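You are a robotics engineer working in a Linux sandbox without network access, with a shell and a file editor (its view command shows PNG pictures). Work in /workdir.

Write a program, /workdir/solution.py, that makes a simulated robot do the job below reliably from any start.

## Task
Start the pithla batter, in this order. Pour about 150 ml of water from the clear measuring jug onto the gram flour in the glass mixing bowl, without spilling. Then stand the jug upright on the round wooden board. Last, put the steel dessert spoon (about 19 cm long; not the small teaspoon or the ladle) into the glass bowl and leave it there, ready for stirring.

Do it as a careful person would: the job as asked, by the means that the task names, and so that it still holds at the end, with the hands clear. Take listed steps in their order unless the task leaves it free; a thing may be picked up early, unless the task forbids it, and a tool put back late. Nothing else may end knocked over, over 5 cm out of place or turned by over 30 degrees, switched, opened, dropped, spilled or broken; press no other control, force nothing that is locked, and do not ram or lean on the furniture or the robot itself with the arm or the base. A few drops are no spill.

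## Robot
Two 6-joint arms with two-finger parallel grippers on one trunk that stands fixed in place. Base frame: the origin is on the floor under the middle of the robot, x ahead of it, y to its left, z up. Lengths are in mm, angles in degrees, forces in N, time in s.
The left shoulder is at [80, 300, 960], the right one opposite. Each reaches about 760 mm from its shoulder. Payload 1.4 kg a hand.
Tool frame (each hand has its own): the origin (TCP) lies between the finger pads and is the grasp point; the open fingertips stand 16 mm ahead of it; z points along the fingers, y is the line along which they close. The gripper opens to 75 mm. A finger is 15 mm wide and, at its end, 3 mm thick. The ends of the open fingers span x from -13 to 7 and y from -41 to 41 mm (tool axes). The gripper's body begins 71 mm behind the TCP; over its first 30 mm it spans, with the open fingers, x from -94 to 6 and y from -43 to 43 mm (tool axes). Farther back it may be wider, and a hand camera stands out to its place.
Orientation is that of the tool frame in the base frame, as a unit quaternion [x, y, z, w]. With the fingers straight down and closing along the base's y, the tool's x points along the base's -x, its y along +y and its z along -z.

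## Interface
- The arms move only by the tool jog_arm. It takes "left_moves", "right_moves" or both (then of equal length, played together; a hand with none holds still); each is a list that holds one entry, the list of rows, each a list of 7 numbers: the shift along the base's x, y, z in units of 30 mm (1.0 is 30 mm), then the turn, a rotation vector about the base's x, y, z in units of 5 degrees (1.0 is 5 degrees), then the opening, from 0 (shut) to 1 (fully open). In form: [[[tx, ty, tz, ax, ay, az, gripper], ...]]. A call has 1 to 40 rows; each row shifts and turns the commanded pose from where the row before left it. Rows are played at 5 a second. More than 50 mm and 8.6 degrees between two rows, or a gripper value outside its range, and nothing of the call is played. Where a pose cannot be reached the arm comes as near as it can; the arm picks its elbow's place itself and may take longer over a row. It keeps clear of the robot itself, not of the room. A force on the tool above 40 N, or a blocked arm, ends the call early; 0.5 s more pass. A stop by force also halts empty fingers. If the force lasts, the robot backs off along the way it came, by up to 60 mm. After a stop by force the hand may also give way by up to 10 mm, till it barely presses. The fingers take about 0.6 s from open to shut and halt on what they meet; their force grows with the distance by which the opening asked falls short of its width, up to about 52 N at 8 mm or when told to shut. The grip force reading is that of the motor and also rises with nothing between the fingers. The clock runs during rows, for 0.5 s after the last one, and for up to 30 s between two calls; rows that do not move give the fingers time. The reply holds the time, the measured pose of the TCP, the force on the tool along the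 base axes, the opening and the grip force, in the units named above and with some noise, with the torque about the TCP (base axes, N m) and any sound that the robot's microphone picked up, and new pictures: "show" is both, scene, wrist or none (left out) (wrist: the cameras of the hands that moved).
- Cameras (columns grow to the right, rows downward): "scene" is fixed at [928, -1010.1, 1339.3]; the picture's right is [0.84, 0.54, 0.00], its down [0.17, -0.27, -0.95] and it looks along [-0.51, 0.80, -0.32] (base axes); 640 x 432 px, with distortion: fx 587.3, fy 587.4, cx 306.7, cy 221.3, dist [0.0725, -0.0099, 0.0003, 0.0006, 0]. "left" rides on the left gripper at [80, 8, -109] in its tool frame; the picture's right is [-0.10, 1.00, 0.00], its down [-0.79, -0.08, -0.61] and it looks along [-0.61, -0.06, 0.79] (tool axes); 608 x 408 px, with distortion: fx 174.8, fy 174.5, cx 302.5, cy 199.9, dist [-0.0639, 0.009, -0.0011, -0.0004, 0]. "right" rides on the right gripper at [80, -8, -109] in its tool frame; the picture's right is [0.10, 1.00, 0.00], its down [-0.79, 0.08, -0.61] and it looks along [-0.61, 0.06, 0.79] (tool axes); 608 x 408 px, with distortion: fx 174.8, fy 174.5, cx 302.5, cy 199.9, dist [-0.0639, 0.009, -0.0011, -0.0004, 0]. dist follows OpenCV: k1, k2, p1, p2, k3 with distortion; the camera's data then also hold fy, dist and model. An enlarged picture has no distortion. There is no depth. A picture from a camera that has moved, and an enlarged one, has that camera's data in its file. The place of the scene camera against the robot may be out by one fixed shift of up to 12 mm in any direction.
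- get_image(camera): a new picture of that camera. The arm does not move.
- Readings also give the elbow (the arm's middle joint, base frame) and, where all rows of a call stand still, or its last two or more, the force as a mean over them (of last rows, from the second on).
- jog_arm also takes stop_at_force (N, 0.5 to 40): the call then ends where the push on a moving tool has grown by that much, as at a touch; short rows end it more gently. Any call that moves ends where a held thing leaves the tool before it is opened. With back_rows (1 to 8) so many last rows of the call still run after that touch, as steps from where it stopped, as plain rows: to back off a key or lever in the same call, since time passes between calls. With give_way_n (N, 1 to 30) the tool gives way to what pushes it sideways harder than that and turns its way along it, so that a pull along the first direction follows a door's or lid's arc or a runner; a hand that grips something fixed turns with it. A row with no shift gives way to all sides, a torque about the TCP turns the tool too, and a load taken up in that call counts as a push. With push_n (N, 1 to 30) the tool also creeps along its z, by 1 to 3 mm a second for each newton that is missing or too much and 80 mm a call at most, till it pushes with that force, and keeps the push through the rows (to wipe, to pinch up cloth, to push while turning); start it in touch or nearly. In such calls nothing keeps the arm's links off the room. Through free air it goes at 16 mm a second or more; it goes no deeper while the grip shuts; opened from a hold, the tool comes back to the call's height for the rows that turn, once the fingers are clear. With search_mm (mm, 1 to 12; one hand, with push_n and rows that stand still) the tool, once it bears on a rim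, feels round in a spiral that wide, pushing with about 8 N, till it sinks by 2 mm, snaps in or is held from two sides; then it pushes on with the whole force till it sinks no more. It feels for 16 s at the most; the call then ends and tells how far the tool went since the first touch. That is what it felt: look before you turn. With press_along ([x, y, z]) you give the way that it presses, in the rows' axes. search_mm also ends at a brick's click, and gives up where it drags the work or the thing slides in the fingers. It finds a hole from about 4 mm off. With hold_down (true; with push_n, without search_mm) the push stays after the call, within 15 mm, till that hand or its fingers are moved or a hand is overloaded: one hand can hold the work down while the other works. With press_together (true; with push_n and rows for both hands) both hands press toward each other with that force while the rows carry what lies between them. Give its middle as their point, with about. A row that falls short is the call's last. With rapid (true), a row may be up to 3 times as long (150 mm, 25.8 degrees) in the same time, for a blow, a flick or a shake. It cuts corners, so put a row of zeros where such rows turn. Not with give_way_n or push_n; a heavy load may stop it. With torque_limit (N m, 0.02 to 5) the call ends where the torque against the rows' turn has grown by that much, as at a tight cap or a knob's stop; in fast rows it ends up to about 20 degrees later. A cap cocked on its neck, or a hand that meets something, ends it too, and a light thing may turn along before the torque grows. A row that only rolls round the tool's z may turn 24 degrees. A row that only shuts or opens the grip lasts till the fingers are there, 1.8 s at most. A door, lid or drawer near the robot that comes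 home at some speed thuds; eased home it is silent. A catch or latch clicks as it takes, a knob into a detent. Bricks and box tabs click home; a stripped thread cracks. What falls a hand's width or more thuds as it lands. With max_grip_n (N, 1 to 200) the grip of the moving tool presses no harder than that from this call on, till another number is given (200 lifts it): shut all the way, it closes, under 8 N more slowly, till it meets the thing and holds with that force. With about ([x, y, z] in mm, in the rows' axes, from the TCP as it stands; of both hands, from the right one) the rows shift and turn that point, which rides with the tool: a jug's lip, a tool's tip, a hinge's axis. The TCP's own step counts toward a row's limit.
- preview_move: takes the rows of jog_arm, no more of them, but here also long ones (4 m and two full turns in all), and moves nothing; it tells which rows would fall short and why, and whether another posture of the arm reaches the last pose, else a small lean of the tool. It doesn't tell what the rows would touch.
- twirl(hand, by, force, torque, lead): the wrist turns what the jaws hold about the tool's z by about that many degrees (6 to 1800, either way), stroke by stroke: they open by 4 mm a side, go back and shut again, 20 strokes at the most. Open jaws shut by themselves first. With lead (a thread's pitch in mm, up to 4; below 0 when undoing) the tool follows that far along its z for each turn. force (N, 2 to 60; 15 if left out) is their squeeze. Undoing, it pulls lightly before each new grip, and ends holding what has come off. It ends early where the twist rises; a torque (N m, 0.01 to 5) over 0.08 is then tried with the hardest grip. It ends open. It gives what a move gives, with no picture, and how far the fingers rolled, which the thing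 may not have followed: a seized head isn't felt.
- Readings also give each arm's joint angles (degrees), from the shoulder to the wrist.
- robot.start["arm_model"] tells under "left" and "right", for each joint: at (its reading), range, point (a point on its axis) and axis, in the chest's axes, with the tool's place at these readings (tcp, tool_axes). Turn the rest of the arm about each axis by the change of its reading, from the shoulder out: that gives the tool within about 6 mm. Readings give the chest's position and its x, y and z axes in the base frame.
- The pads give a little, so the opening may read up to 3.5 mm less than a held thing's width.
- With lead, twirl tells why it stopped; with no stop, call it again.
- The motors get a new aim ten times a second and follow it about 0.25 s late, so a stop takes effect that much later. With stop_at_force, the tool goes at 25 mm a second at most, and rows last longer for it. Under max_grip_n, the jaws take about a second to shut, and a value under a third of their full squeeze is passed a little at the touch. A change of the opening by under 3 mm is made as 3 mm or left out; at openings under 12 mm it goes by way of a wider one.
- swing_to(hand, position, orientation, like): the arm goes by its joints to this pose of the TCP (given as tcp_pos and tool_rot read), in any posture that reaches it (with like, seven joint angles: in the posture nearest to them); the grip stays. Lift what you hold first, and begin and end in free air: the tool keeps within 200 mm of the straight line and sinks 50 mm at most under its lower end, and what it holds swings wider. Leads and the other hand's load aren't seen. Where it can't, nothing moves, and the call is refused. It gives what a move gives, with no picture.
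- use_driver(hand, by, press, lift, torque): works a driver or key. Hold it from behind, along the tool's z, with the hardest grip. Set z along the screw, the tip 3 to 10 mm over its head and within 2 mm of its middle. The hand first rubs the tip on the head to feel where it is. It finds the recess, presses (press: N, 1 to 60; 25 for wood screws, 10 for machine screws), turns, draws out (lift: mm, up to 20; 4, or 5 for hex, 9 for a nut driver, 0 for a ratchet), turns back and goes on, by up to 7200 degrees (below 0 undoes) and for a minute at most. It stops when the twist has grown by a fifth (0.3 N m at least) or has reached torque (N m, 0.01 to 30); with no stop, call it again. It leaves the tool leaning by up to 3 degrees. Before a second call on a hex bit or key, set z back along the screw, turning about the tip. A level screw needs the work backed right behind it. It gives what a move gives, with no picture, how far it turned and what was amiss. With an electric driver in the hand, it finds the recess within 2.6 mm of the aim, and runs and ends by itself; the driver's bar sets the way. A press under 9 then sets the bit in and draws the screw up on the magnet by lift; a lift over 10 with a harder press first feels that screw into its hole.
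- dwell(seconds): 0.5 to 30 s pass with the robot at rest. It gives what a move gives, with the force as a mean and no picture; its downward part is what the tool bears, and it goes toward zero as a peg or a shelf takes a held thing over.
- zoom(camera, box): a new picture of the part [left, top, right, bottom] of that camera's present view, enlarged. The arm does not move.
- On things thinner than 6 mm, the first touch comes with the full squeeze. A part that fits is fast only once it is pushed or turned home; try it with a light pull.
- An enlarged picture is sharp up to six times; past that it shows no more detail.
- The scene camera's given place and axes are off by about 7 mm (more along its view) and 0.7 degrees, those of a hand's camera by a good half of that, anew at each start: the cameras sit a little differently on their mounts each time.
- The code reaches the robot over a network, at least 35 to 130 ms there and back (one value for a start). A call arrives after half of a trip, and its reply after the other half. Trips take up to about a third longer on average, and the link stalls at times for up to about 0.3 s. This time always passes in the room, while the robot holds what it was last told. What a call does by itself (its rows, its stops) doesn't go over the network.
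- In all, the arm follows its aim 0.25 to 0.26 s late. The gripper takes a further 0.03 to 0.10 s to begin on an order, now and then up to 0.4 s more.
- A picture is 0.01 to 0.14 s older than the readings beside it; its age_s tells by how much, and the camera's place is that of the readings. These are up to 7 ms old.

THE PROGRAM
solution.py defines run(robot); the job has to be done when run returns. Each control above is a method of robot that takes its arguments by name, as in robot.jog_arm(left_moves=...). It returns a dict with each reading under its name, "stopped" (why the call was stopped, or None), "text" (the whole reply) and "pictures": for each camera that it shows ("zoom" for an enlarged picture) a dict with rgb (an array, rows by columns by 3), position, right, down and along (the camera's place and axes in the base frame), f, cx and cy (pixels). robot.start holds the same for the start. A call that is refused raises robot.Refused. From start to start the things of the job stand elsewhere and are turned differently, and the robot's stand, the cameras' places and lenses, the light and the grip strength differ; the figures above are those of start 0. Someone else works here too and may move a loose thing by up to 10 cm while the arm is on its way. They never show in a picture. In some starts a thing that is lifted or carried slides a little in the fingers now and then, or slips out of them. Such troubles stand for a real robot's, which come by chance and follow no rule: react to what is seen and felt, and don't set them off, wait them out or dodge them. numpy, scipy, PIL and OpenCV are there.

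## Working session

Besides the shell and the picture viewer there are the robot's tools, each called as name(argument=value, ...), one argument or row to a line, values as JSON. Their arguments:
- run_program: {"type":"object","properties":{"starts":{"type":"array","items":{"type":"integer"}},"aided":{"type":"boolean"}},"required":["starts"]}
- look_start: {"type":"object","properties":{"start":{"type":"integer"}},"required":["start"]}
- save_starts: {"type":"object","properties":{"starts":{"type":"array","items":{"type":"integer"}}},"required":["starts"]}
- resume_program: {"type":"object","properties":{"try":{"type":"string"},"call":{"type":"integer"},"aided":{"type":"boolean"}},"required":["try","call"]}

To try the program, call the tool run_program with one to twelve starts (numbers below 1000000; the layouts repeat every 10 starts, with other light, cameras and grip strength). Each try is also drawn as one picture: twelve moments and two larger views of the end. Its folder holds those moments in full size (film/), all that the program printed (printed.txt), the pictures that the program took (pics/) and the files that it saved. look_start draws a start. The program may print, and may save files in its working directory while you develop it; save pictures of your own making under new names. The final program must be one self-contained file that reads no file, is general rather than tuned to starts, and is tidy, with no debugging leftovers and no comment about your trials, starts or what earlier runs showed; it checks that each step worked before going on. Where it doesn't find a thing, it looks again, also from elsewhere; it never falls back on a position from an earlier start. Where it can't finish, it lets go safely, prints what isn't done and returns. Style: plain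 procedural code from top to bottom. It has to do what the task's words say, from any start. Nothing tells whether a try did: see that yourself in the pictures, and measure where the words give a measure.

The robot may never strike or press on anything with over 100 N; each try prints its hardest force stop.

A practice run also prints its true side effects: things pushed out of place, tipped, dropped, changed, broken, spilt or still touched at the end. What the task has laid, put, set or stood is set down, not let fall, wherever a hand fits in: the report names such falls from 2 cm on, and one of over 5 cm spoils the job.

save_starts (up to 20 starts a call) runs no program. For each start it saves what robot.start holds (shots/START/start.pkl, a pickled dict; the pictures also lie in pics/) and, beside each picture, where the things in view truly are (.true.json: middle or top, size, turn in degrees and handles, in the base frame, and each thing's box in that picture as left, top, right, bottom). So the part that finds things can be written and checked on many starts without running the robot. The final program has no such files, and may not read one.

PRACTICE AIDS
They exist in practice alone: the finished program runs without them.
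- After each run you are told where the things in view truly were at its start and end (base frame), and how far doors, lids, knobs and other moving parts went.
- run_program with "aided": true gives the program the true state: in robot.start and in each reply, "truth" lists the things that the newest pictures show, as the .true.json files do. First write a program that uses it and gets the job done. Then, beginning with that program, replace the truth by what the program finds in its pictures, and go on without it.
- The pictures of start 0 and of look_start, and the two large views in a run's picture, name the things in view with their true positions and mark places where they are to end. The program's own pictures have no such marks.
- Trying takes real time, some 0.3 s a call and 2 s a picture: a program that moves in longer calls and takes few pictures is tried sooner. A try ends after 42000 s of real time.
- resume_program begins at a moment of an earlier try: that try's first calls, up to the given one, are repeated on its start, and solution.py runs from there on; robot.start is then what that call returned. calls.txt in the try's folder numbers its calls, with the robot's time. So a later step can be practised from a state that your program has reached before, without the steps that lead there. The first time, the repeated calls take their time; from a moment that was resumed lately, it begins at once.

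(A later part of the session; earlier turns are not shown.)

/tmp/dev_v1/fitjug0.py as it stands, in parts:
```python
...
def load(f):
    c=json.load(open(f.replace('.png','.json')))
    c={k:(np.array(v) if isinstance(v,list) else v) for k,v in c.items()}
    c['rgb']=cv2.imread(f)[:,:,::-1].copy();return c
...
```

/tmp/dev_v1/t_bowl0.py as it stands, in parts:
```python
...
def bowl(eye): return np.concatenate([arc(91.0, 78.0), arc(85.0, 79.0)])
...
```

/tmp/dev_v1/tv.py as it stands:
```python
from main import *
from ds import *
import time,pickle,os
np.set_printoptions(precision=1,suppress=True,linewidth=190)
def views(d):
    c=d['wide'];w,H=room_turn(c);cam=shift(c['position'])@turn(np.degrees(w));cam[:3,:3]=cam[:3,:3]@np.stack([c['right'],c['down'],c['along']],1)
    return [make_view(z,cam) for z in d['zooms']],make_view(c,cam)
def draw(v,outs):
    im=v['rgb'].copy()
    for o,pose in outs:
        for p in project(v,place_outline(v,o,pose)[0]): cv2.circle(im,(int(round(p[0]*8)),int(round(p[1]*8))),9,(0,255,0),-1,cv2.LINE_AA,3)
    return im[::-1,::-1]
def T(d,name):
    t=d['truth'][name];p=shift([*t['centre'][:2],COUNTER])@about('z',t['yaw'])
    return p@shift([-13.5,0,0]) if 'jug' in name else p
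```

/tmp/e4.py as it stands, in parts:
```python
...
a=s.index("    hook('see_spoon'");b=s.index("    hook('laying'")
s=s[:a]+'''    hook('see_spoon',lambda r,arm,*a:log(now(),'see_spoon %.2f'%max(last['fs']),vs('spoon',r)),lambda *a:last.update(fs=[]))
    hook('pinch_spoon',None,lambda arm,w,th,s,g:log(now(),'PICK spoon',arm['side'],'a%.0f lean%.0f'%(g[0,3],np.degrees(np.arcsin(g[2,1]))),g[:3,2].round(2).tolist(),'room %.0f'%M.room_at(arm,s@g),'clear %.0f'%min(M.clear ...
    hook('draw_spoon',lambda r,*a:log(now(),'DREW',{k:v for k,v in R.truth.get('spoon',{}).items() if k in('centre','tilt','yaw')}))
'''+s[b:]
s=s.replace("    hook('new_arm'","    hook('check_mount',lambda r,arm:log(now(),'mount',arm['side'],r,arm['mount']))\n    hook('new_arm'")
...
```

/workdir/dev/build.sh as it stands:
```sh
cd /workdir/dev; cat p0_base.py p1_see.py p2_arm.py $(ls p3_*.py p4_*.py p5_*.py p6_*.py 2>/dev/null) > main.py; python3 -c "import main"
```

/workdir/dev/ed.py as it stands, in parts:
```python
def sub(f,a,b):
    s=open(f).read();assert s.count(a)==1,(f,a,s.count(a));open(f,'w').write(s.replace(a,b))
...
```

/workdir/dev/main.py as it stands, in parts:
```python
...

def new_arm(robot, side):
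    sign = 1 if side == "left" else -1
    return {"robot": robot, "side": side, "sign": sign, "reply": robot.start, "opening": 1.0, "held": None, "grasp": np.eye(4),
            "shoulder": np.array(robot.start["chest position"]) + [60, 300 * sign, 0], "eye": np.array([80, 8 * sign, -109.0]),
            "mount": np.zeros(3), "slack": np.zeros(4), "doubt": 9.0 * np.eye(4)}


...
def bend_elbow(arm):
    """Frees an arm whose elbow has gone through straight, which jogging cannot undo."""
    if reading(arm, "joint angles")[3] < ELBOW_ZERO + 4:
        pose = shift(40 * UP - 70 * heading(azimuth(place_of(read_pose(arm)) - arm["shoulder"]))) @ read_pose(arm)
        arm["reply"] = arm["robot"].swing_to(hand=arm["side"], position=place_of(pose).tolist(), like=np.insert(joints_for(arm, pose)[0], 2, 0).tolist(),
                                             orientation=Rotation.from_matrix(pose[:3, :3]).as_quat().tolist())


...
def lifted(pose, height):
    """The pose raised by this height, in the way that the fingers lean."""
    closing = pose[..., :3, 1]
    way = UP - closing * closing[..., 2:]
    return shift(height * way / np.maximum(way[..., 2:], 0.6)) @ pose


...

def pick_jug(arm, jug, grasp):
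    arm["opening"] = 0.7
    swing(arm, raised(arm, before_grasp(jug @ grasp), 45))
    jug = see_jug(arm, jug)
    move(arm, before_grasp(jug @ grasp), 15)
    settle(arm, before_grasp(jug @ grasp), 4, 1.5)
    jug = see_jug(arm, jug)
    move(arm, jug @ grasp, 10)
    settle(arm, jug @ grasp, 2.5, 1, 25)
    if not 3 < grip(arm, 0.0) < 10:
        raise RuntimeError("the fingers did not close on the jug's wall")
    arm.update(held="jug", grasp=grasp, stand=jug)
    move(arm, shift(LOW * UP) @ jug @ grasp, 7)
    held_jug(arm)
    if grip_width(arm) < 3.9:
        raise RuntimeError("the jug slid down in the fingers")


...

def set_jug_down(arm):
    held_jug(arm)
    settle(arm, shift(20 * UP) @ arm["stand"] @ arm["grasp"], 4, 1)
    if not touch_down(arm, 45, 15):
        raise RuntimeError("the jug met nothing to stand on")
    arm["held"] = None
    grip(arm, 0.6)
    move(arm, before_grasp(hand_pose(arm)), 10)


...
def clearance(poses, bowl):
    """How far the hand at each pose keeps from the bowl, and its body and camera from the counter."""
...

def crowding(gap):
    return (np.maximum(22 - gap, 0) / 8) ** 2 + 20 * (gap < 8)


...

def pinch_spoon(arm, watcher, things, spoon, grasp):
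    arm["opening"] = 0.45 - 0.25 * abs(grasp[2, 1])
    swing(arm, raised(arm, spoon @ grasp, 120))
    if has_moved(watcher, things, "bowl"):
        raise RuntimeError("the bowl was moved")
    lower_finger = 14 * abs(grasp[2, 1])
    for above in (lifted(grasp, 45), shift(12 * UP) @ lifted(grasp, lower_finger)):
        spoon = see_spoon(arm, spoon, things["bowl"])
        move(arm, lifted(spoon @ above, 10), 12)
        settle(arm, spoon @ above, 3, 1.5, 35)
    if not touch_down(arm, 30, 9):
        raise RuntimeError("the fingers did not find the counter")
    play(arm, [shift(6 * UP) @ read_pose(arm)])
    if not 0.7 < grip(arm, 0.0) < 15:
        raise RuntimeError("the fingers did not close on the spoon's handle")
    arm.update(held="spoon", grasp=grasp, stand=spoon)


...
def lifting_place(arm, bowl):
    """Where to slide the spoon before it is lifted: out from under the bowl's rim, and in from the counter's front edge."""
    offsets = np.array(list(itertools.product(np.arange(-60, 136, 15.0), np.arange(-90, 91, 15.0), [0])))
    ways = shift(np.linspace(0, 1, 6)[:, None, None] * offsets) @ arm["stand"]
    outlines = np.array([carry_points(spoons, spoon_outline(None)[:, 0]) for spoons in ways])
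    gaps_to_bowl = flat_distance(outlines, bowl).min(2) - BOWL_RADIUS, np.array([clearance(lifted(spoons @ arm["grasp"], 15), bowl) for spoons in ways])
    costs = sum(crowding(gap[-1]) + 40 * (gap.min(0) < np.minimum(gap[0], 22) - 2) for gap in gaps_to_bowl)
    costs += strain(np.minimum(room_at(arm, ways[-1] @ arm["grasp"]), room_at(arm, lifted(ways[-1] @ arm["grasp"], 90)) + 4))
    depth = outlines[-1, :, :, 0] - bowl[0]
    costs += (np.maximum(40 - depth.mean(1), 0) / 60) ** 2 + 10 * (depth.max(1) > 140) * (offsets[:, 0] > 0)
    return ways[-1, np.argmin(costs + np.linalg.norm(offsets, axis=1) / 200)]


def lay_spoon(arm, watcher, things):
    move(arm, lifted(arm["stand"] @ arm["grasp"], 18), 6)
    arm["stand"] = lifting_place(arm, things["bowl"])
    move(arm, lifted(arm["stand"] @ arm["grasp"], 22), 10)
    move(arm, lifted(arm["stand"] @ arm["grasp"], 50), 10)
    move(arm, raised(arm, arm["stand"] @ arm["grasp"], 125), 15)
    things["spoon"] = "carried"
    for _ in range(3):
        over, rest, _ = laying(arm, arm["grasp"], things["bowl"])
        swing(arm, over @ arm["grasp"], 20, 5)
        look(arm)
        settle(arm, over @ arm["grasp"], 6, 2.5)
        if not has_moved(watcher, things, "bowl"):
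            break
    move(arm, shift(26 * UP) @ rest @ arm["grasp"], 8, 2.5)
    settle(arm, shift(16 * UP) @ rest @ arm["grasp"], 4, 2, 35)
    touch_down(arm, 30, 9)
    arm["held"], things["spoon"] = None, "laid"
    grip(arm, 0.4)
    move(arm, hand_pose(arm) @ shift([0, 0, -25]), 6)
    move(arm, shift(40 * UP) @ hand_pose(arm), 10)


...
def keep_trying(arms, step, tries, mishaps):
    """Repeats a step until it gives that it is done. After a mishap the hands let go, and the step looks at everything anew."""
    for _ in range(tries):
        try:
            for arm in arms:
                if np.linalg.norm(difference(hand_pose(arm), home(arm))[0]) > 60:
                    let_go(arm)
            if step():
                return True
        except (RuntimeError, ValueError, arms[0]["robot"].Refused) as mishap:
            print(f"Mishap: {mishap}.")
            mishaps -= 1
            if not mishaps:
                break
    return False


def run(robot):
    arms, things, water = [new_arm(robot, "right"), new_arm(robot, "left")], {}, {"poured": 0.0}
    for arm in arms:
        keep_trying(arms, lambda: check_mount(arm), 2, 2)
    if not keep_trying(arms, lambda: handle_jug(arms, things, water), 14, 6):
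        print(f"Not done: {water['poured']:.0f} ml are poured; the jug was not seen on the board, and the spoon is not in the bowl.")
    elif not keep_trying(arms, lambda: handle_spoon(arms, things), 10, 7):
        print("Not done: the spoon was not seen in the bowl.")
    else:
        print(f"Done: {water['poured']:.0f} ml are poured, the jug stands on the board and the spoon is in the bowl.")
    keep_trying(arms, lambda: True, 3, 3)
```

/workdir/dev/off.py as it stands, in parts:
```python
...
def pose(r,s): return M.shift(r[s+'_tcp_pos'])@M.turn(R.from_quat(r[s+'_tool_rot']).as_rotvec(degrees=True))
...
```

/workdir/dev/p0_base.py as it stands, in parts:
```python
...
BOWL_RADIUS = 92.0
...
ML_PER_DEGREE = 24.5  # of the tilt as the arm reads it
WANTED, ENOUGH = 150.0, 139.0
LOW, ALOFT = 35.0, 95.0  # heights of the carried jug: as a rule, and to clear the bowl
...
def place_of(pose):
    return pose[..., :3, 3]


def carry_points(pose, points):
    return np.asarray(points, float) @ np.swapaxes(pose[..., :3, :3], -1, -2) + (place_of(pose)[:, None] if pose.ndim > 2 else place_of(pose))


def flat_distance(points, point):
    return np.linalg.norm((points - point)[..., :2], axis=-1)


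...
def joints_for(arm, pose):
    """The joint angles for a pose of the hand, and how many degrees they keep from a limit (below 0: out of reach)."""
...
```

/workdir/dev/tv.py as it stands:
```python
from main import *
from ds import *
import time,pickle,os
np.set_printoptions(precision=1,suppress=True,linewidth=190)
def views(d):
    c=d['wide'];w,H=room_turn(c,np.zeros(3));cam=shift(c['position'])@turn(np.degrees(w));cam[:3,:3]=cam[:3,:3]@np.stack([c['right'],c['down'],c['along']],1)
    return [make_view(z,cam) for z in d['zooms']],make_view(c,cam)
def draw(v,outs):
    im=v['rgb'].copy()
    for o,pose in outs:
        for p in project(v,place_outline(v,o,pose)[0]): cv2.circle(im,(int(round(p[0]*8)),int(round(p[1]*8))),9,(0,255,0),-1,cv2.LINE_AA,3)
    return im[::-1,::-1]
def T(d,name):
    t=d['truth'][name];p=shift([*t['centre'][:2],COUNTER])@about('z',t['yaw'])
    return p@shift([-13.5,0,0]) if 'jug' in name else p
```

View /workdir/runs/025_start50/film/07_154s.png

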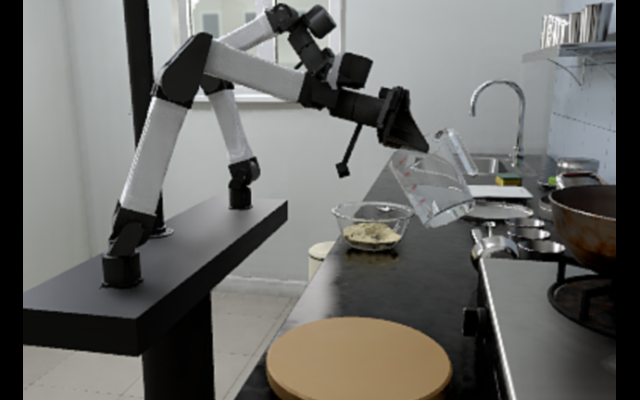

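```bash
cd /workdir/dev; sed -n 1,92p p1_see.py; sed -n 150,238p p1_see.py; python - <<'E'
import ast,re
s=open('main.py').read();t=ast.parse(s)
names=[n.name for n in t.body if isinstance(n,ast.FunctionDef)]+[x.id for n in t.body if isinstance(n,ast.Assign) for x in ast.walk(n.targets[0]) if isinstance(x,ast.Name)]
print('unused',[n for n in names if len(re.findall(r'\b%s\b'%n,s))<2])
for f in ast.walk(t):
    if isinstance(f,ast.FunctionDef):
        used={x.id for x in ast.walk(f) if isinstance(x,ast.Name) and isinstance(x.ctx,ast.Load)}
        u=[a.arg for a in f.args.args if a.arg not in used]+[x.id for x in ast.walk(f) if isinstance(x,ast.Name) and isinstance(x.ctx,ast.Store) and x.id not in used and x.id!='_']
        if u: print(f.name,u)
L=s.split('\n');print(len(L),'long',[(i+1,len(l)) for i,l in enumerate(L) if len(l)>145])
E
```

```text
# Pictures.

def best_of(fits):
    return max(fits, key=lambda fit: fit[1])


def best_places(places, scores, count, apart):
    """The indices of the best places that lie some way apart."""
    chosen, scores = [], scores.copy()
    while len(chosen) < count and scores.max() > -np.inf:
        chosen.append(scores.argmax())
        scores[np.linalg.norm(places - places[chosen[-1]], axis=1) < apart] = -np.inf
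    return chosen


def room_lines(picture):
    """The long straight edges in a wide picture, but for the gripper's: the rays through their two ends, and their lengths in pixels."""
    focal, middle = 260.0, np.array([550.0, 360.0])
    lens = np.array([[picture["f"], 0, picture["cx"]], [0, picture["fy"], picture["cy"]], [0, 0, 1]])
    flat = np.array([[focal, 0, middle[0]], [0, focal, middle[1]], [0, 0, 1]])
    map_x, map_y = cv2.initUndistortRectifyMap(lens, np.array(picture["dist"], float), None, flat, (1100, 720), cv2.CV_32FC1)
    grey = cv2.cvtColor(np.ascontiguousarray(picture["rgb"]), cv2.COLOR_RGB2GRAY).astype(np.float32)
    grey = np.clip(255 * (grey / max(np.percentile(grey, 98), 1)) ** 0.7, 0, 255).astype(np.uint8)
    level = cv2.remap(grey, map_x, map_y, cv2.INTER_CUBIC, borderMode=cv2.BORDER_REPLICATE)
    lines = cv2.createLineSegmentDetector(cv2.LSD_REFINE_STD, 0.8, 0.6, 1.0).detect(level)[0]
    if lines is None:
        raise RuntimeError("the camera showed nothing")
    ends = np.concatenate([(lines.reshape(-1, 2, 2) - middle) / focal, np.ones((len(lines), 2, 1))], 2)
    mid = ends.mean(1)
    length = focal * np.linalg.norm(ends[:, 0] - ends[:, 1], axis=1)
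    col, row = (mid[:, :2] * focal + middle).astype(int).clip(0, [1099, 719]).T
    height, width = grey.shape
    inside = (np.abs(map_x[row, col] - width / 2) < width / 2 - 4) & (np.abs(map_y[row, col] - height / 2) < height / 2 - 4)
    on_gripper = (mid[:, 1] > -0.25) & (np.abs(mid[:, 0] - 0.03) < np.minimum(0.95, 0.67 + mid[:, 1]))
    keep = (length > 32) & inside & ~on_gripper
    return ends[keep] @ np.stack([picture["right"], picture["down"], picture["along"]]), length[keep]


def room_turn(picture, expected):
    """The rotation vector in radians that makes the room's edges in a picture level, square and plumb, and its weight matrix."""
    def likely(rotation):
        return np.exp(-4 * (rotation ** 2).sum(-1) - 25 * ((rotation - expected) ** 2).sum(-1))

    ends, length = room_lines(picture)
    normal, reach = unit(np.cross(ends[:, 0], ends[:, 1])), np.sqrt(np.maximum(1 - unit(ends.mean(1)) ** 2, 0.05))
    noise, steps = np.radians(0.25) + 0.6 / length, np.radians(np.arange(-9, 9.1, 1.5))
    trials = np.stack(np.meshgrid(steps, steps, steps), -1).reshape(-1, 3)
    misfit = np.abs(np.einsum("kij,nj->kni", Rotation.from_rotvec(trials).as_matrix(), normal) / reach).min(2)
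    votes = (np.exp(-0.5 * (misfit / (noise + np.radians(0.6))) ** 2) * length).sum(1)
    each, prior, fits = np.arange(len(length)), np.eye(3) / np.radians(4) ** 2, []
    for rotation in trials[best_places(trials, votes * likely(trials), 6, np.radians(2))]:
        for slack in (0.4, 0.2, 0, 0, 0, 0):
            turned = normal @ Rotation.from_rotvec(rotation).as_matrix().T
            axis = np.abs(turned / reach).argmin(1)
            miss, spread = (turned / reach)[each, axis], noise + np.radians(slack)
            weight = 1 / spread ** 2 / (1 + (miss / spread) ** 2 / 2) ** 3
            slope = np.cross(turned, np.eye(3)[axis]) / reach[each, axis][:, None]
            sureness = slope.T @ (slope * weight[:, None])
            rotation = rotation - np.linalg.solve(sureness + prior, slope.T @ (weight * miss) + prior @ rotation)
        fits.append((rotation, likely(rotation) * (np.exp(-(miss / noise) ** 2) * length).sum(), sureness))
    rotation, _, sureness = best_of(fits)
    return rotation, sureness


def make_view(picture, camera):
    """A picture with its camera's true pose, and the directions of its edges as doubled-angle vectors."""
    image = np.sqrt(cv2.GaussianBlur(picture["rgb"].astype(np.float32), (0, 0), 1.0) + 8)
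    gx, gy = cv2.Sobel(image, cv2.CV_32F, 1, 0), cv2.Sobel(image, cv2.CV_32F, 0, 1)
    energy = (gx * gx + gy * gy).sum(2)
    edges = np.dstack([(gx * gx - gy * gy).sum(2), (2 * gx * gy).sum(2)]) / (energy + 3 * np.percentile(energy, 40) + 0.3)[..., None]
    return {"rgb": picture["rgb"], "edges": edges.astype(np.float32), "eye": place_of(camera), "axes": camera[:3, :3], "f": picture["f"],
            "fy": picture.get("fy", picture["f"]), "cx": picture["cx"], "cy": picture["cy"], "dist": picture.get("dist")}


def project(view, points):
    local = (points - view["eye"]) @ view["axes"]
    depth = np.maximum(local[..., 2], 1e-3)
    x, y = np.clip(local[..., 0] / depth, -3, 3), np.clip(local[..., 1] / depth, -3, 3)
    if view["dist"] is not None:
        k1, k2, p1, p2, _ = view["dist"]
        r2 = x * x + y * y
        gain = 1 + k1 * r2 + k2 * r2 * r2
        x, y = x * gain + 2 * p1 * x * y + p2 * (r2 + 2 * x * x), y * gain + p1 * (r2 + 2 * y * y) + 2 * p2 * x * y
    return np.stack([view["f"] * x + view["cx"], view["fy"] * y + view["cy"]], -1)


def pixels_per_mm(view, point):
    return view["f"] / max((point - view["eye"]) @ view["axes"][:, 2], 1.0)


        pose = shift(centre + frame @ step[:3]) @ turn(frame @ step[3:]) @ shift(-centre) @ pose
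    return pose, outline_match(view, *place_outline(view, outline, pose)).mean()


# The shapes of the things, each in its own frame: points with their tangents, as seen from an eye.

def curve(points):
    return np.stack([points, unit(np.gradient(points, axis=-2))], -2)


def arc(radius, height, first=0.0, last=360.0, count=48):
    angle = np.radians(first + (last - first) * (np.arange(count) + 0.5) / count)
    return curve(np.stack(np.broadcast_arrays(radius * np.cos(angle), radius * np.sin(angle), height), -1))


def finger_outline(eye):
    """The ends of the open fingers, in the hand's frame."""
    inner = np.array([[-8, -10, -12.4, -15.8, -20, -23.8, -27.6, -32.7], [37.5] * 8, [14, 12, 9, 5, 0, -6, -12, -20]]).T
    outer = np.array([[6] * 8, [39.6, 40.5, 41.6, 42.9, 45.1, 48, 50.9, 53.8], [6, 1, -5, -12, -19, -26, -33, -40]]).T
    tip = np.array([[3, 38.8, 16], [3, 39.8, 16]])
    return np.concatenate([curve(edge * [1, side, 1]) for edge in (inner, outer, tip) for side in (-1, 1)])


def jug_wall(height):
    return 50.5 + 0.059 * height


def jug_body(eye, count):
    """The jug's two sides and the near half of its foot. The jug's x points to its handle."""
    facing = azimuth(eye)
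    half = np.degrees(np.arccos(min(jug_wall(eye[2]) / max(np.hypot(eye[0], eye[1]), 1), 0.95)))
    heights = np.linspace(6, 112, count)
    sides = [curve(np.outer(jug_wall(heights), heading(facing + side * half)) + np.outer(heights, UP)) for side in (-1, 1)]
    return np.concatenate(sides + [arc(49.5, 2.2, facing - half, facing + half, count + 4)])


def jug_rim():
    from_spout = np.abs(5 * np.arange(72) - 177.5)
    return arc(58.6 + 11.7 * np.exp(-(from_spout / 18.3) ** 2), JUG_RIM, count=72)


def jug_handle(eye):
    """The hook-shaped handle, a flat bar."""
    bend = [(64, 132.5), (71, 132.5), (79, 132.5), (86, 130), (92, 123.5), (95.7, 115.5)]
    spine = np.array([[x, 0, z] for x, z in bend + list(zip(np.linspace(95.7, 93, 10), np.linspace(105, 35, 10)))])
    along = unit(np.gradient(spine, axis=0))
    across = unit(np.cross(along, eye - spine))
    flat = np.cross(along, [0, 1, 0])
    wide, thick = 11.0 * across[:, 1:2], 5.5 * (across * flat).sum(1, keepdims=True)
    offset = (wide * [0, 11.0, 0] + 5.5 * thick * flat) / np.hypot(wide, thick)
    angle = np.radians(np.linspace(20, 160, 5))[:, None]
    end = spine[-1] + offset[-1] * np.cos(angle) - 10 * UP * np.sin(angle)
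    return np.concatenate([curve(spine + offset), curve(spine - offset), curve(end)])


def jug_ticks():
    return np.concatenate([arc(jug_wall(z), z, -111.5, -94 if k % 2 else -101.5, 5 if k % 2 else 3) for k, z in enumerate(TICKS)])


def jug_print():
    """Points on the red scale and its numbers."""
    numbers = [arc(jug_wall(z), z + rise, -91, -77.5, 3) for z in TICKS[1::2] for rise in (-1.5, 1.5)]
    return np.concatenate([jug_ticks()] + numbers)[:, 0]


def jug_round(eye):
    return np.concatenate([arc(58.6, JUG_RIM), jug_body(eye, 12)])


def jug_outline(eye):
    return np.concatenate([jug_rim(), jug_body(eye, 20), jug_handle(eye), jug_ticks()])


def water_line(level, up):
    """Where the water meets the wall if it stands at these levels on the jug's axis; up is the plumb line in the jug's frame."""
    slope = heading(3.75 * np.arange(96) + 1.875) @ up / up[2]
    height = (level[:, None] - 47.8 * slope) / (1 + 0.062 * slope)
    return arc(47.8 + 0.062 * height, height, count=96)


def bowl_outline(eye):
    return np.concatenate([arc(91.0, 79.0), arc(79.5, 80.0)])


def board_outline(eye):
    facing = azimuth(eye)
    return np.concatenate([arc(113.5, 22.0, facing + 80, facing + 280, 36), arc(114.0, 2.0, facing - 70, facing + 70, 20)])


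unused []
finger_outline ['eye']
bowl_outline ['eye']
spoon_outline ['eye']
1329 long [(460, 153), (1223, 152)]
```

```bash
cd /workdir/dev; cat > t_level.py <<'E'
"""montage of the scale before and after pouring, from a run without logs"""
import sys,glob,json,cv2,numpy as np
ims=[]
for d in sorted(glob.glob('/workdir/runs/%s_start*'%sys.argv[1])):
    fs=[f for f in sorted(glob.glob(d+'/pics/*.png')) if '/000_' not in f and 'zoom' in f]
    P=np.array([json.load(open(f[:-3]+'json'))['position'] for f in fs])
    calls=[l.split() for l in open(d+'/calls.txt')];zn=[int(c[0]) for c in calls if c[-1]=='zoom']
    # three views in a row from one place, three calls apart: a reading of the scale
    k=[i for i in range(len(fs)-2) if np.ptp(P[i:i+3],axis=0).max()<1.5 and zn[i+1]-zn[i]==3 and zn[i+2]-zn[i+1]==3]
    print(d[-7:],[zn[i] for i in k])
    for i in (k[0],k[-1]):
        im=cv2.imread(fs[i+1])[::-1,::-1].copy();im=im[:,100:520];im=np.clip(im.astype(float)*(110/im.mean()),0,255).astype(np.uint8).copy()
        cv2.putText(im,d[-2:]+(' before' if i==k[0] else ' after'),(5,20),0,0.7,(0,255,255),2);ims.append(im)
ims+=[ims[0]*0]*(-len(ims)%4)
cv2.imwrite('/workdir/pics/a.png',np.vstack([np.hstack(ims[i:i+4]) for i in range(0,len(ims),4)]))
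E
python t_level.py 025
```

```text
start50 [128, 177]
start51 [35, 79]
start52 [93, 145]
start53 [92, 140]
start54 [126, 172]
start55 [91, 137]
start56 [72, 119, 161]
start59 [89, 139]
start68 [35, 83]
```

View /workdir/pics/a.png

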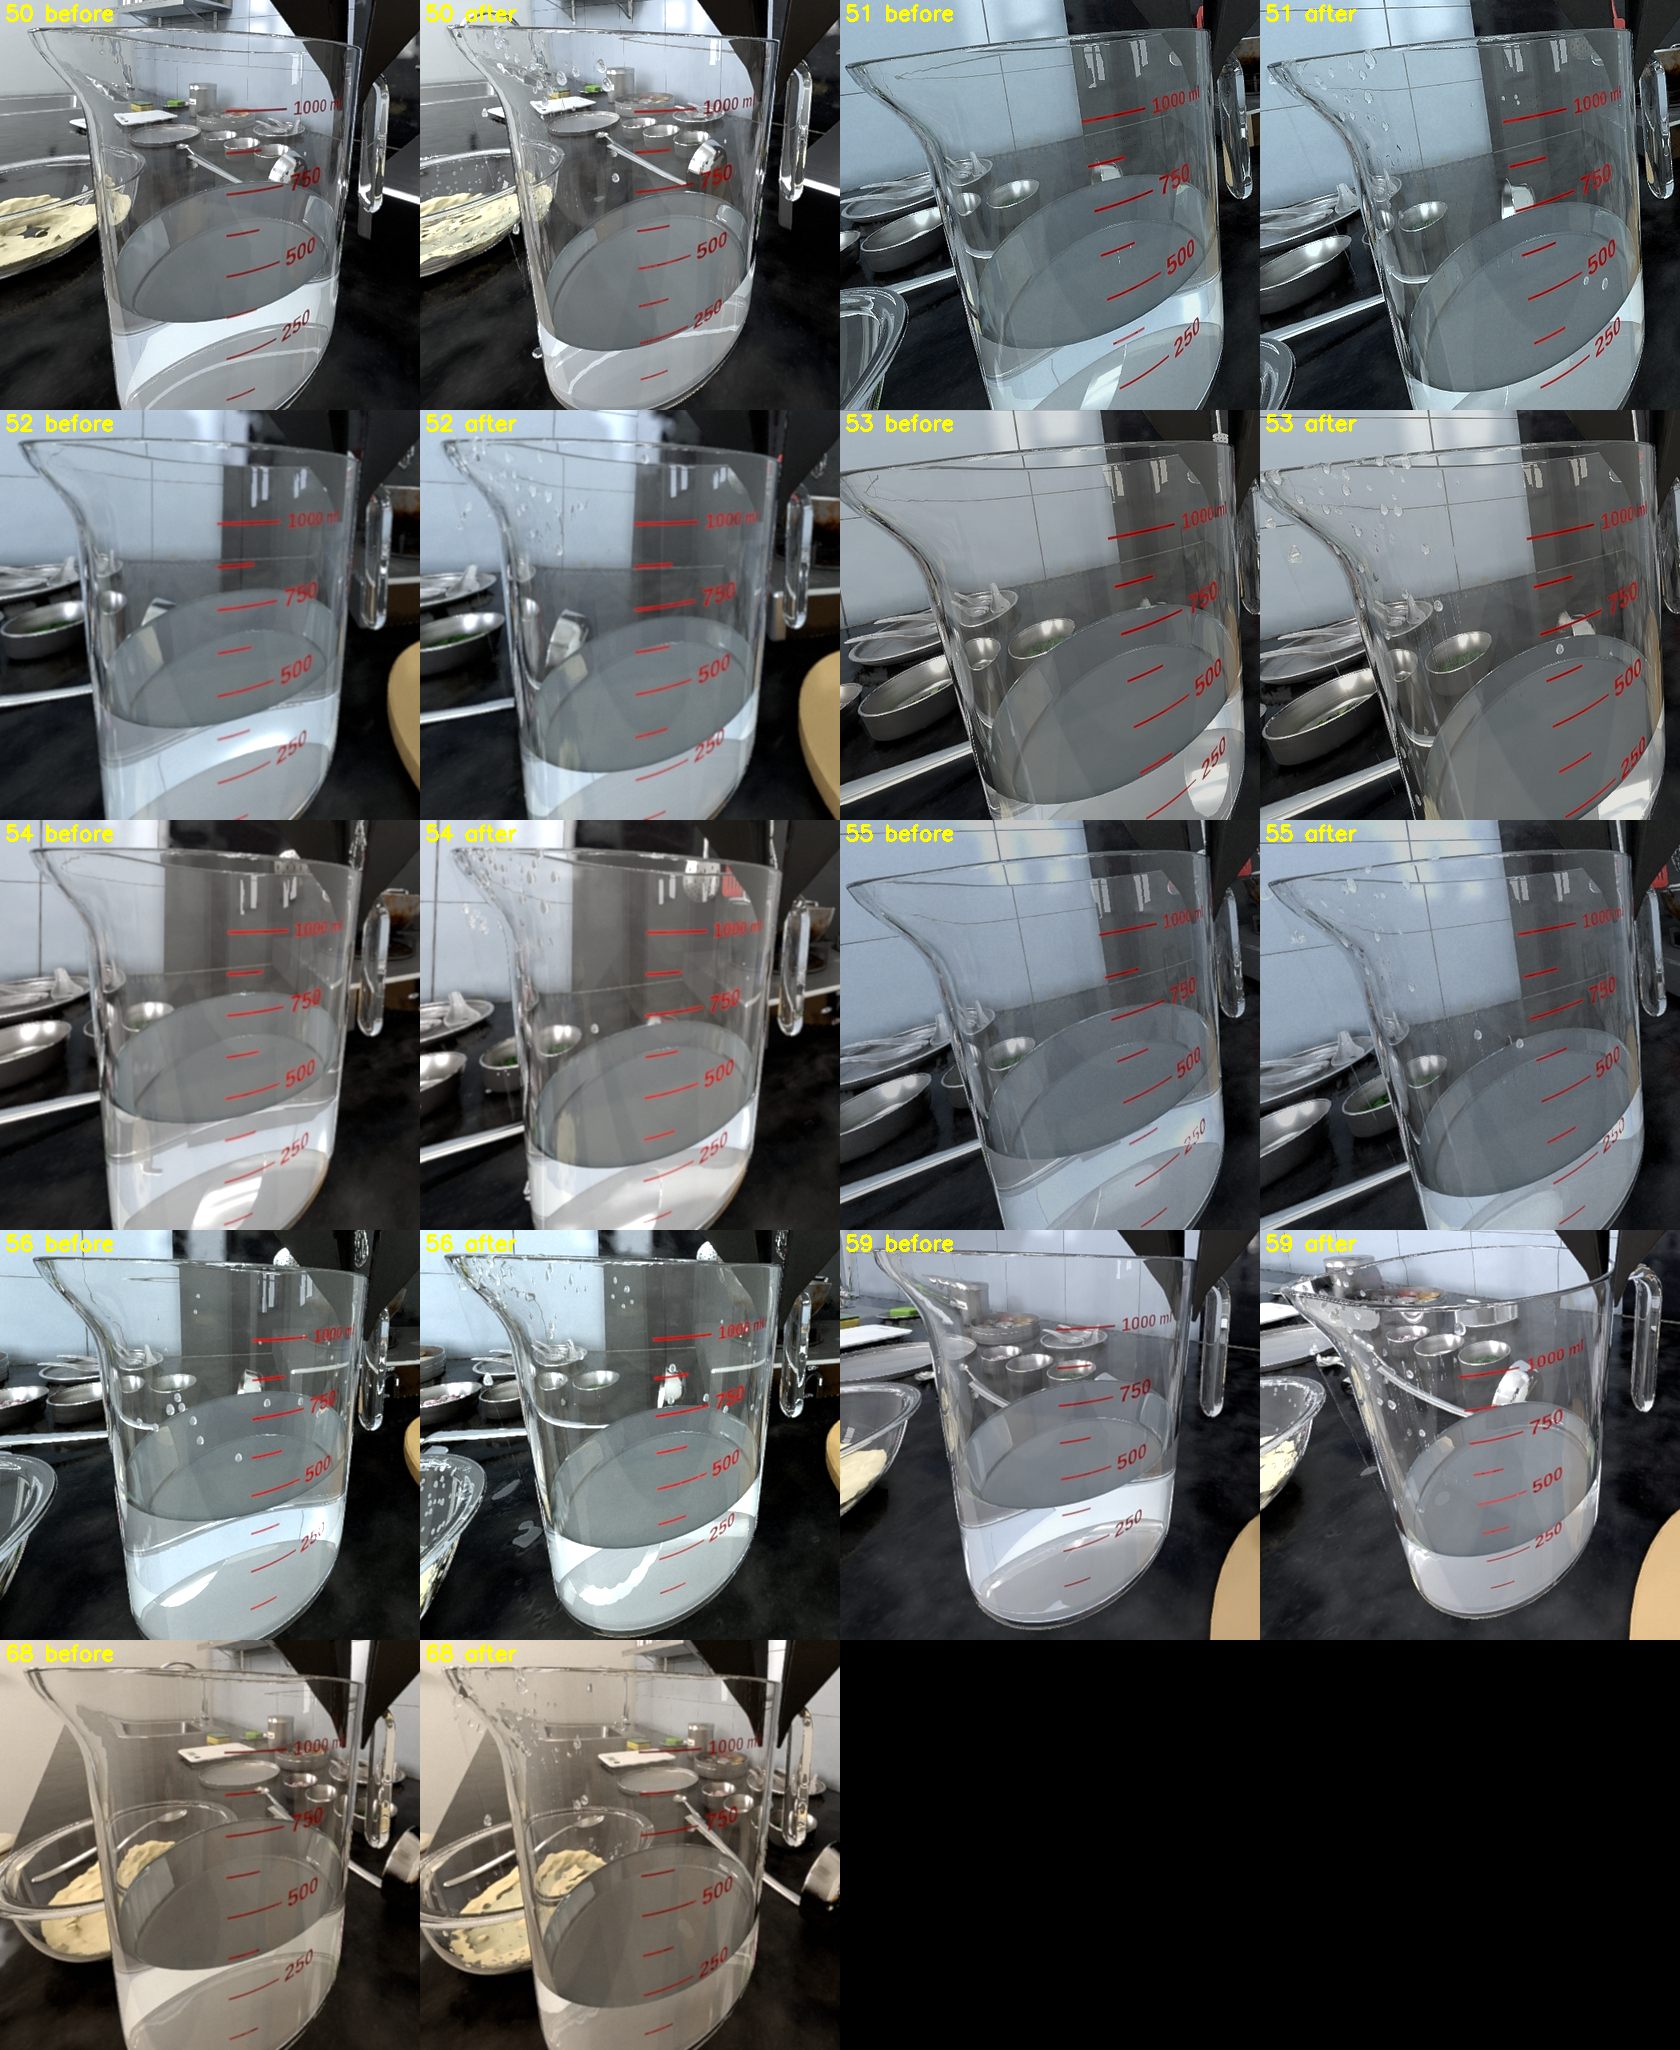

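```bash
cd /workdir/dev; cat > t_56.py <<'E'
import sys,glob,json,cv2,numpy as np
d='/workdir/runs/'+sys.argv[1];fs=[f for f in sorted(glob.glob(d+'/pics/*.png')) if '/000_' not in f and 'zoom' in f]
calls=[l.split() for l in open(d+'/calls.txt')];z=[c for c in calls if c[-1]=='zoom'];ims=[]
for want in sys.argv[2:]:
    i=int(np.argmin([abs(int(c[0])-int(want)) for c in z]));im=cv2.imread(fs[i])[::-1,::-1].copy()
    im=np.clip(im.astype(float)*(100/im.mean()),0,255).astype(np.uint8).copy();cv2.putText(im,'%s %ss'%tuple(z[i][:2]),(5,24),0,0.8,(0,255,255),2);ims.append(cv2.resize(im,None,fx=.7,fy=.7,interpolation=cv2.INTER_AREA))
ims+=[ims[0]*0]*(-len(ims)%4)
cv2.imwrite('/workdir/pics/a.png',np.vstack([np.hstack(ims[i:i+4]) for i in range(0,len(ims),4)]))
print([c[0] for c in z][:45])
E
python t_56.py 025_start56 14 30 36 40 44 50 64 72 85 119 161 270
```

```text
['8', '10', '12', '14', '16', '19', '23', '34', '36', '38', '46', '48', '50', '52', '55', '59', '67', '72', '75', '78', '80', '87', '89', '100', '106', '119', '122', '125', '127', '134', '137', '143', '150', '161', '164', '167', '169', '170', '171', '173', '181', '183', '185', '200', '202']
```

View /workdir/pics/a.png

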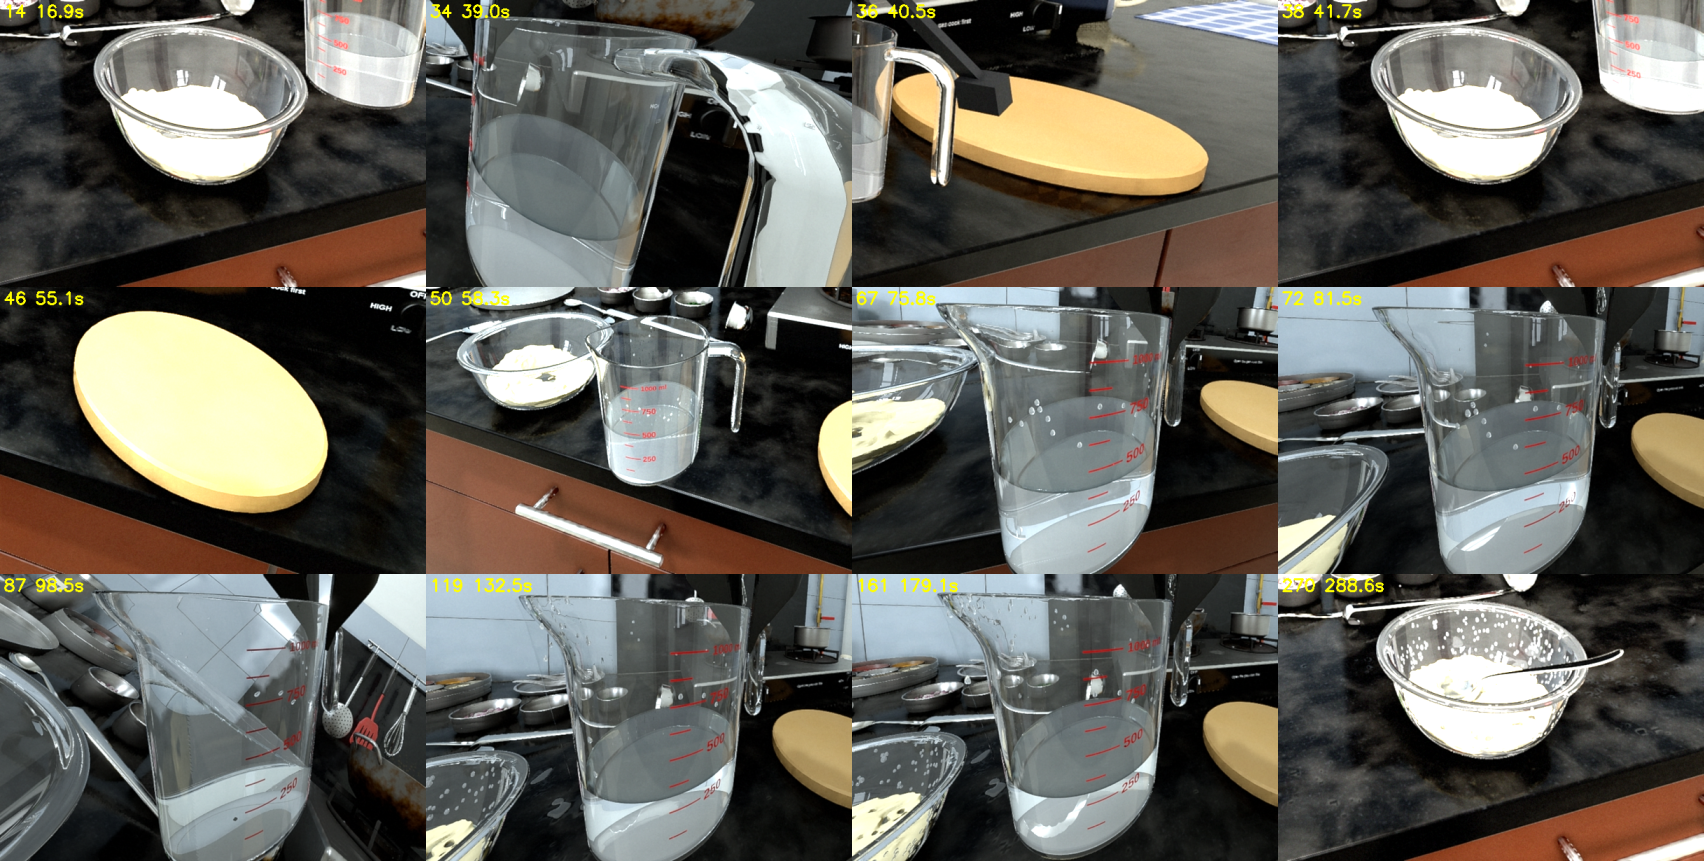

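```bash
cd /workdir/dev; python - <<'E'
import pickle,glob,numpy as np
for run in sorted(glob.glob('/workdir/runs/021_start*')):
    C=pickle.load(open(run+'/calls.pkl','rb'));edge=None;P=[]
    for n,k,r in C:
        for t in r.get('truth') or []:
            if t['name']=='pot cupboard drawer': edge=t['centre'][0]-300
            if t['name']=='big burner knob' and edge is None: edge=t['centre'][0]-286
            if t['name']=='measuring jug' and t['tilt']<15: P.append([t['centre'][0]-13.5*np.cos(np.radians(t['yaw'])),t['centre'][2]-922])
    P=np.array(P);lo=P[P[:,1]<60];hi=P[P[:,1]>=60]
    print(run[-7:],'edge',edge,'start %.0f'%(P[0,0]-edge),'low min %.0f'%(lo[:,0].min()-edge),'aloft min %.0f'%(hi[:,0].min()-edge))
E
cat t_plan.py | head -40
```

```text
start40 edge 370.0 start 163 low min 101 aloft min 122
start41 edge 470.0 start 109 low min 75 aloft min 36
start42 edge 370.0 start 107 low min 81 aloft min 110
start43 edge 370.0 start 75 low min 68 aloft min 62
start44 edge 320.0 start 129 low min 116 aloft min 140
start45 edge 320.0 start 152 low min 132 aloft min 136
start46 edge 470.0 start 144 low min 103 aloft min 88
start49 edge 370.0 start 73 low min 71 aloft min 125
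start58 edge 370.0 start 141 low min 138 aloft min 148
from tv import *
class Rb: start={'chest position':[0,0,960.]}
arms=[new_arm(Rb,'right'),new_arm(Rb,'left')]
LAY={0:((533,-189),88,(466,46),(512,-496),(522,350),158),1:((582,-15),-76,(570,201),(602,-325),(586,401),-46),2:((488,-65),32,(494,151),(522,-372),(494,457),-129),3:((458,25),14,(481,271),(484,-246),(476,510),130),4:((436,-158),-175,(455,92),(461,-502),(407,274),-1),5:((485,5),-15,(453,234),(503,-381),(479,517),81),6:((601,-129),-158,(570,99),(599,-405),(606,358),-26),8:((524,-254),-8,(493,-66),(550,-539),(490,102),24),9:((444,-58),87,(456,169),(518,-317),(447,447),-60)}
def sim(j,yaw,b,bd,verbose=True):
    th={'jug':shift([*j,850])@about('z',yaw)@shift([-13.5,0,0]),'bowl':np.array([*b,850.]),'board':np.array([*bd,850.])};poured=False;out=[];worst=0
    for k in range(6):
        st=plan(arms,th,poured);a=arms[st['arm']];G=st['grasp'];c0=grasp_cost(a,th['jug']@G);txt='%s az%.0f c%.1f'%(a['side'][0],azimuth((th['jug']@G)[:3,2]),c0);worst=max(worst,c0)
        if st['pours']:
            f,c=pour_bearing(a,G,th['bowl'],450,150);txt+=' POUR %.0f c%.1f'%(f,c)+'/%.0f c%.1f'%pour_bearing(a,G,th['bowl'],310,150);poured=True;st=plan(arms,th,True);worst=max(worst,c)
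        gc=grasp_cost(a,st['stands']@G);i=np.argmin(gc+st['rest']);W=low_way(th,th['jug'],st['stands'][i]);txt+=' [gap %.0f room %.0f pull %.0f]'%(gaps(th,W)[0].min(),room_at(a,W@G).min(),(np.linspace(W[0,0,3],W[-1,0,3],len(W))-W[:,0,3]).max());th['jug']=st['stands'][i];worst=max(worst,gc[i])
        out.append(txt+' -> (%.0f,%.0f)%.0f c%.1f'%(*th['jug'][:2,3],azimuth(th['jug'][:3,0]),gc[i]))
        if poured and st['on_board'][i]: break
    return out,worst
if __name__=='__main__':
  for k,l in LAY.items():
    t=time.time();print(k,' | '.join(sim(*l[:4])[0]),'%.0fs'%(time.time()-t))
```

```bash
cd /workdir/dev; python - <<'E'
from ed import *
sub('p2_arm.py' if 'def carry_points' in open('p2_arm.py').read() else 'p0_base.py','''    return np.asarray(points, float) @ np.swapaxes(pose[..., :3, :3], -1, -2) + (place_of(pose)[:, None] if pose.ndim > 2 else place_of(pose))''','''    origin = place_of(pose)[:, None] if pose.ndim > 2 else place_of(pose)
    return np.asarray(points, float) @ np.swapaxes(pose[..., :3, :3], -1, -2) + origin''')
sub('p2_arm.py','''        arm["reply"] = arm["robot"].swing_to(hand=arm["side"], position=place_of(pose).tolist(), like=np.insert(joints_for(arm, pose)[0], 2, 0).tolist(),
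''','''        posture = np.insert(joints_for(arm, pose)[0], 2, 0)
        arm["reply"] = arm["robot"].swing_to(hand=arm["side"], position=place_of(pose).tolist(), like=posture.tolist(),
''')
sub('p5_spoon.py','''    gaps_to_bowl = flat_distance(outlines, bowl).min(2) - BOWL_RADIUS, np.array([clearance(lifted(spoons @ arm["grasp"], 15), bowl) for spoons in ways])
    costs = sum(crowding(gap[-1]) + 40 * (gap.min(0) < np.minimum(gap[0], 22) - 2) for gap in gaps_to_bowl)
''','''    spoon_gap = flat_distance(outlines, bowl).min(2) - BOWL_RADIUS
    hand_gap = np.array([clearance(lifted(spoons @ arm["grasp"], 15), bowl) for spoons in ways])
    costs = sum(crowding(gap[-1]) + 40 * (gap.min(0) < np.minimum(gap[0], 22) - 2) for gap in (spoon_gap, hand_gap))
''')
def doc(f,head,text): sub(f,head+'\n',head+'\n    """'+text+'"""\n')
doc('p4_jug.py','def pick_jug(arm, jug, grasp):','Comes up to the jug, looking twice on the way, grips its wall, lifts it a little and checks the hold.')
doc('p4_jug.py','def set_jug_down(arm):','Lowers the jug until its stand bears it, and only then lets go.')
doc('p5_spoon.py','def pinch_spoon(arm, watcher, things, spoon, grasp):','Comes down to the spoon, looking twice on the way, feels for the counter and closes the fingers on the handle.')
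doc('p5_spoon.py','def lay_spoon(arm, watcher, things):','Carries the spoon over the bowl, lowers its scoop onto the flour and lets the handle rest on the rim.')
doc('p5_spoon.py','def crowding(gap):','The cost of coming this close to the bowl.')
doc('p2_arm.py','def new_arm(robot, side):',"An arm's state. Mount is the camera's offset on the hand; slack is the joints' unread turn, and doubt its covariance.")
sub('p6_run.py','except (RuntimeError, ValueError, arms','except (RuntimeError, ValueError, IndexError, cv2.error, arms')
sub('p0_base.py','WANTED, ENOUGH = 150.0, 139.0','WANTED, ENOUGH, TOO_MUCH = 150.0, 139.0, 175.0')
sub('p6_run.py','''    else:
        print(f"Done''','''    elif water["poured"] > TOO_MUCH:
        print(f"Not done as asked: the jug and the spoon are in place, but {water['poured']:.0f} ml are poured, which is too much.")
    else:
        print(f"Done''')
E
sh build.sh; python -c "import main"; cp main.py ../solution.py; diff main_025.py main.py | grep -c '^[<>]'; awk 'length>145{print FNR": "length}' main.py; grep -nE "open\(|pickle|truth|/workdir|sleep|print\(" main.py | cut -c1-150; sed -n 1,27p main.py
```

```text
23
328:def jug_print():
712:        printed = sample(red, project(view, carry_points(trial, jug_print()))).mean()
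732:        red = sample(np.exp(-0.3 * (from_red / blur) ** 2).astype(np.float32), project(view, carry_points(trials, jug_print())))
1320:            print(f"Mishap: {mishap}.")
1332:        print(f"Not done: {water['poured']:.0f} ml are poured; the jug was not seen on the board, and the spoon is not in the bowl.")
1334:        print("Not done: the spoon was not seen in the bowl.")
1336:        print(f"Not done as asked: the jug and the spoon are in place, but {water['poured']:.0f} ml are poured, which is too much.")
1338:        print(f"Done: {water['poured']:.0f} ml are poured, the jug stands on the board and the spoon is in the bowl.")
"""Starts the pithla batter: pours 150 ml from the jug into the bowl, stands the jug on the board and lays the spoon in the bowl.

The things are found by fitting their outlines to the hand cameras' pictures. The water is poured by tilt and checked on the jug's
scale. Each step is checked by sight or by touch, and taken up anew if it did not work."""
import itertools

import cv2
import numpy as np
from scipy.spatial.transform import Rotation

UP = np.array([0.0, 0.0, 1.0])
COUNTER = 850.0
JUG_RIM, JUG_FLOOR = 144.0, 3.9
BOWL_RADIUS = 92.0
BOARD_TOP, BOARD_RADIUS = 22.0, 115.0
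TICKS = (20.2, 36.0, 51.1, 65.9, 79.7, 93.2, 106.2, 119.0)  # heights of the scale's marks, 125 ml apart
SPOUT = np.array([-71.0, 0.0, JUG_RIM])
KEPT = (82, 146, 256, 363, 483, 595, 800)  # the millilitres that stay in the jug at these tilts
KEPT_TILT = (70.4, 66.5, 61.3, 56.5, 51.4, 46.4, 36.0)
ML_PER_DEGREE = 24.5  # of the tilt as the arm reads it
WANTED, ENOUGH, TOO_MUCH = 150.0, 139.0, 175.0
LOW, ALOFT = 35.0, 95.0  # heights of the carried jug: as a rule, and to clear the bowl
UPPER_ARM, FOREARM, WRIST, HAND, HAND_OFFSET, ELBOW_ZERO = 264.0, 252.2, 73.8, 166.6, 43.2, 13.76
JOINT_LOW = np.array([-148, -88, 2, -88, 2, -118.0])
JOINT_HIGH = np.array([173, 118, 175, 88, 178, 118.0])
```

run_program(
  starts=[7],
)

```text
start 7: the simulator could not run this start; take another
```

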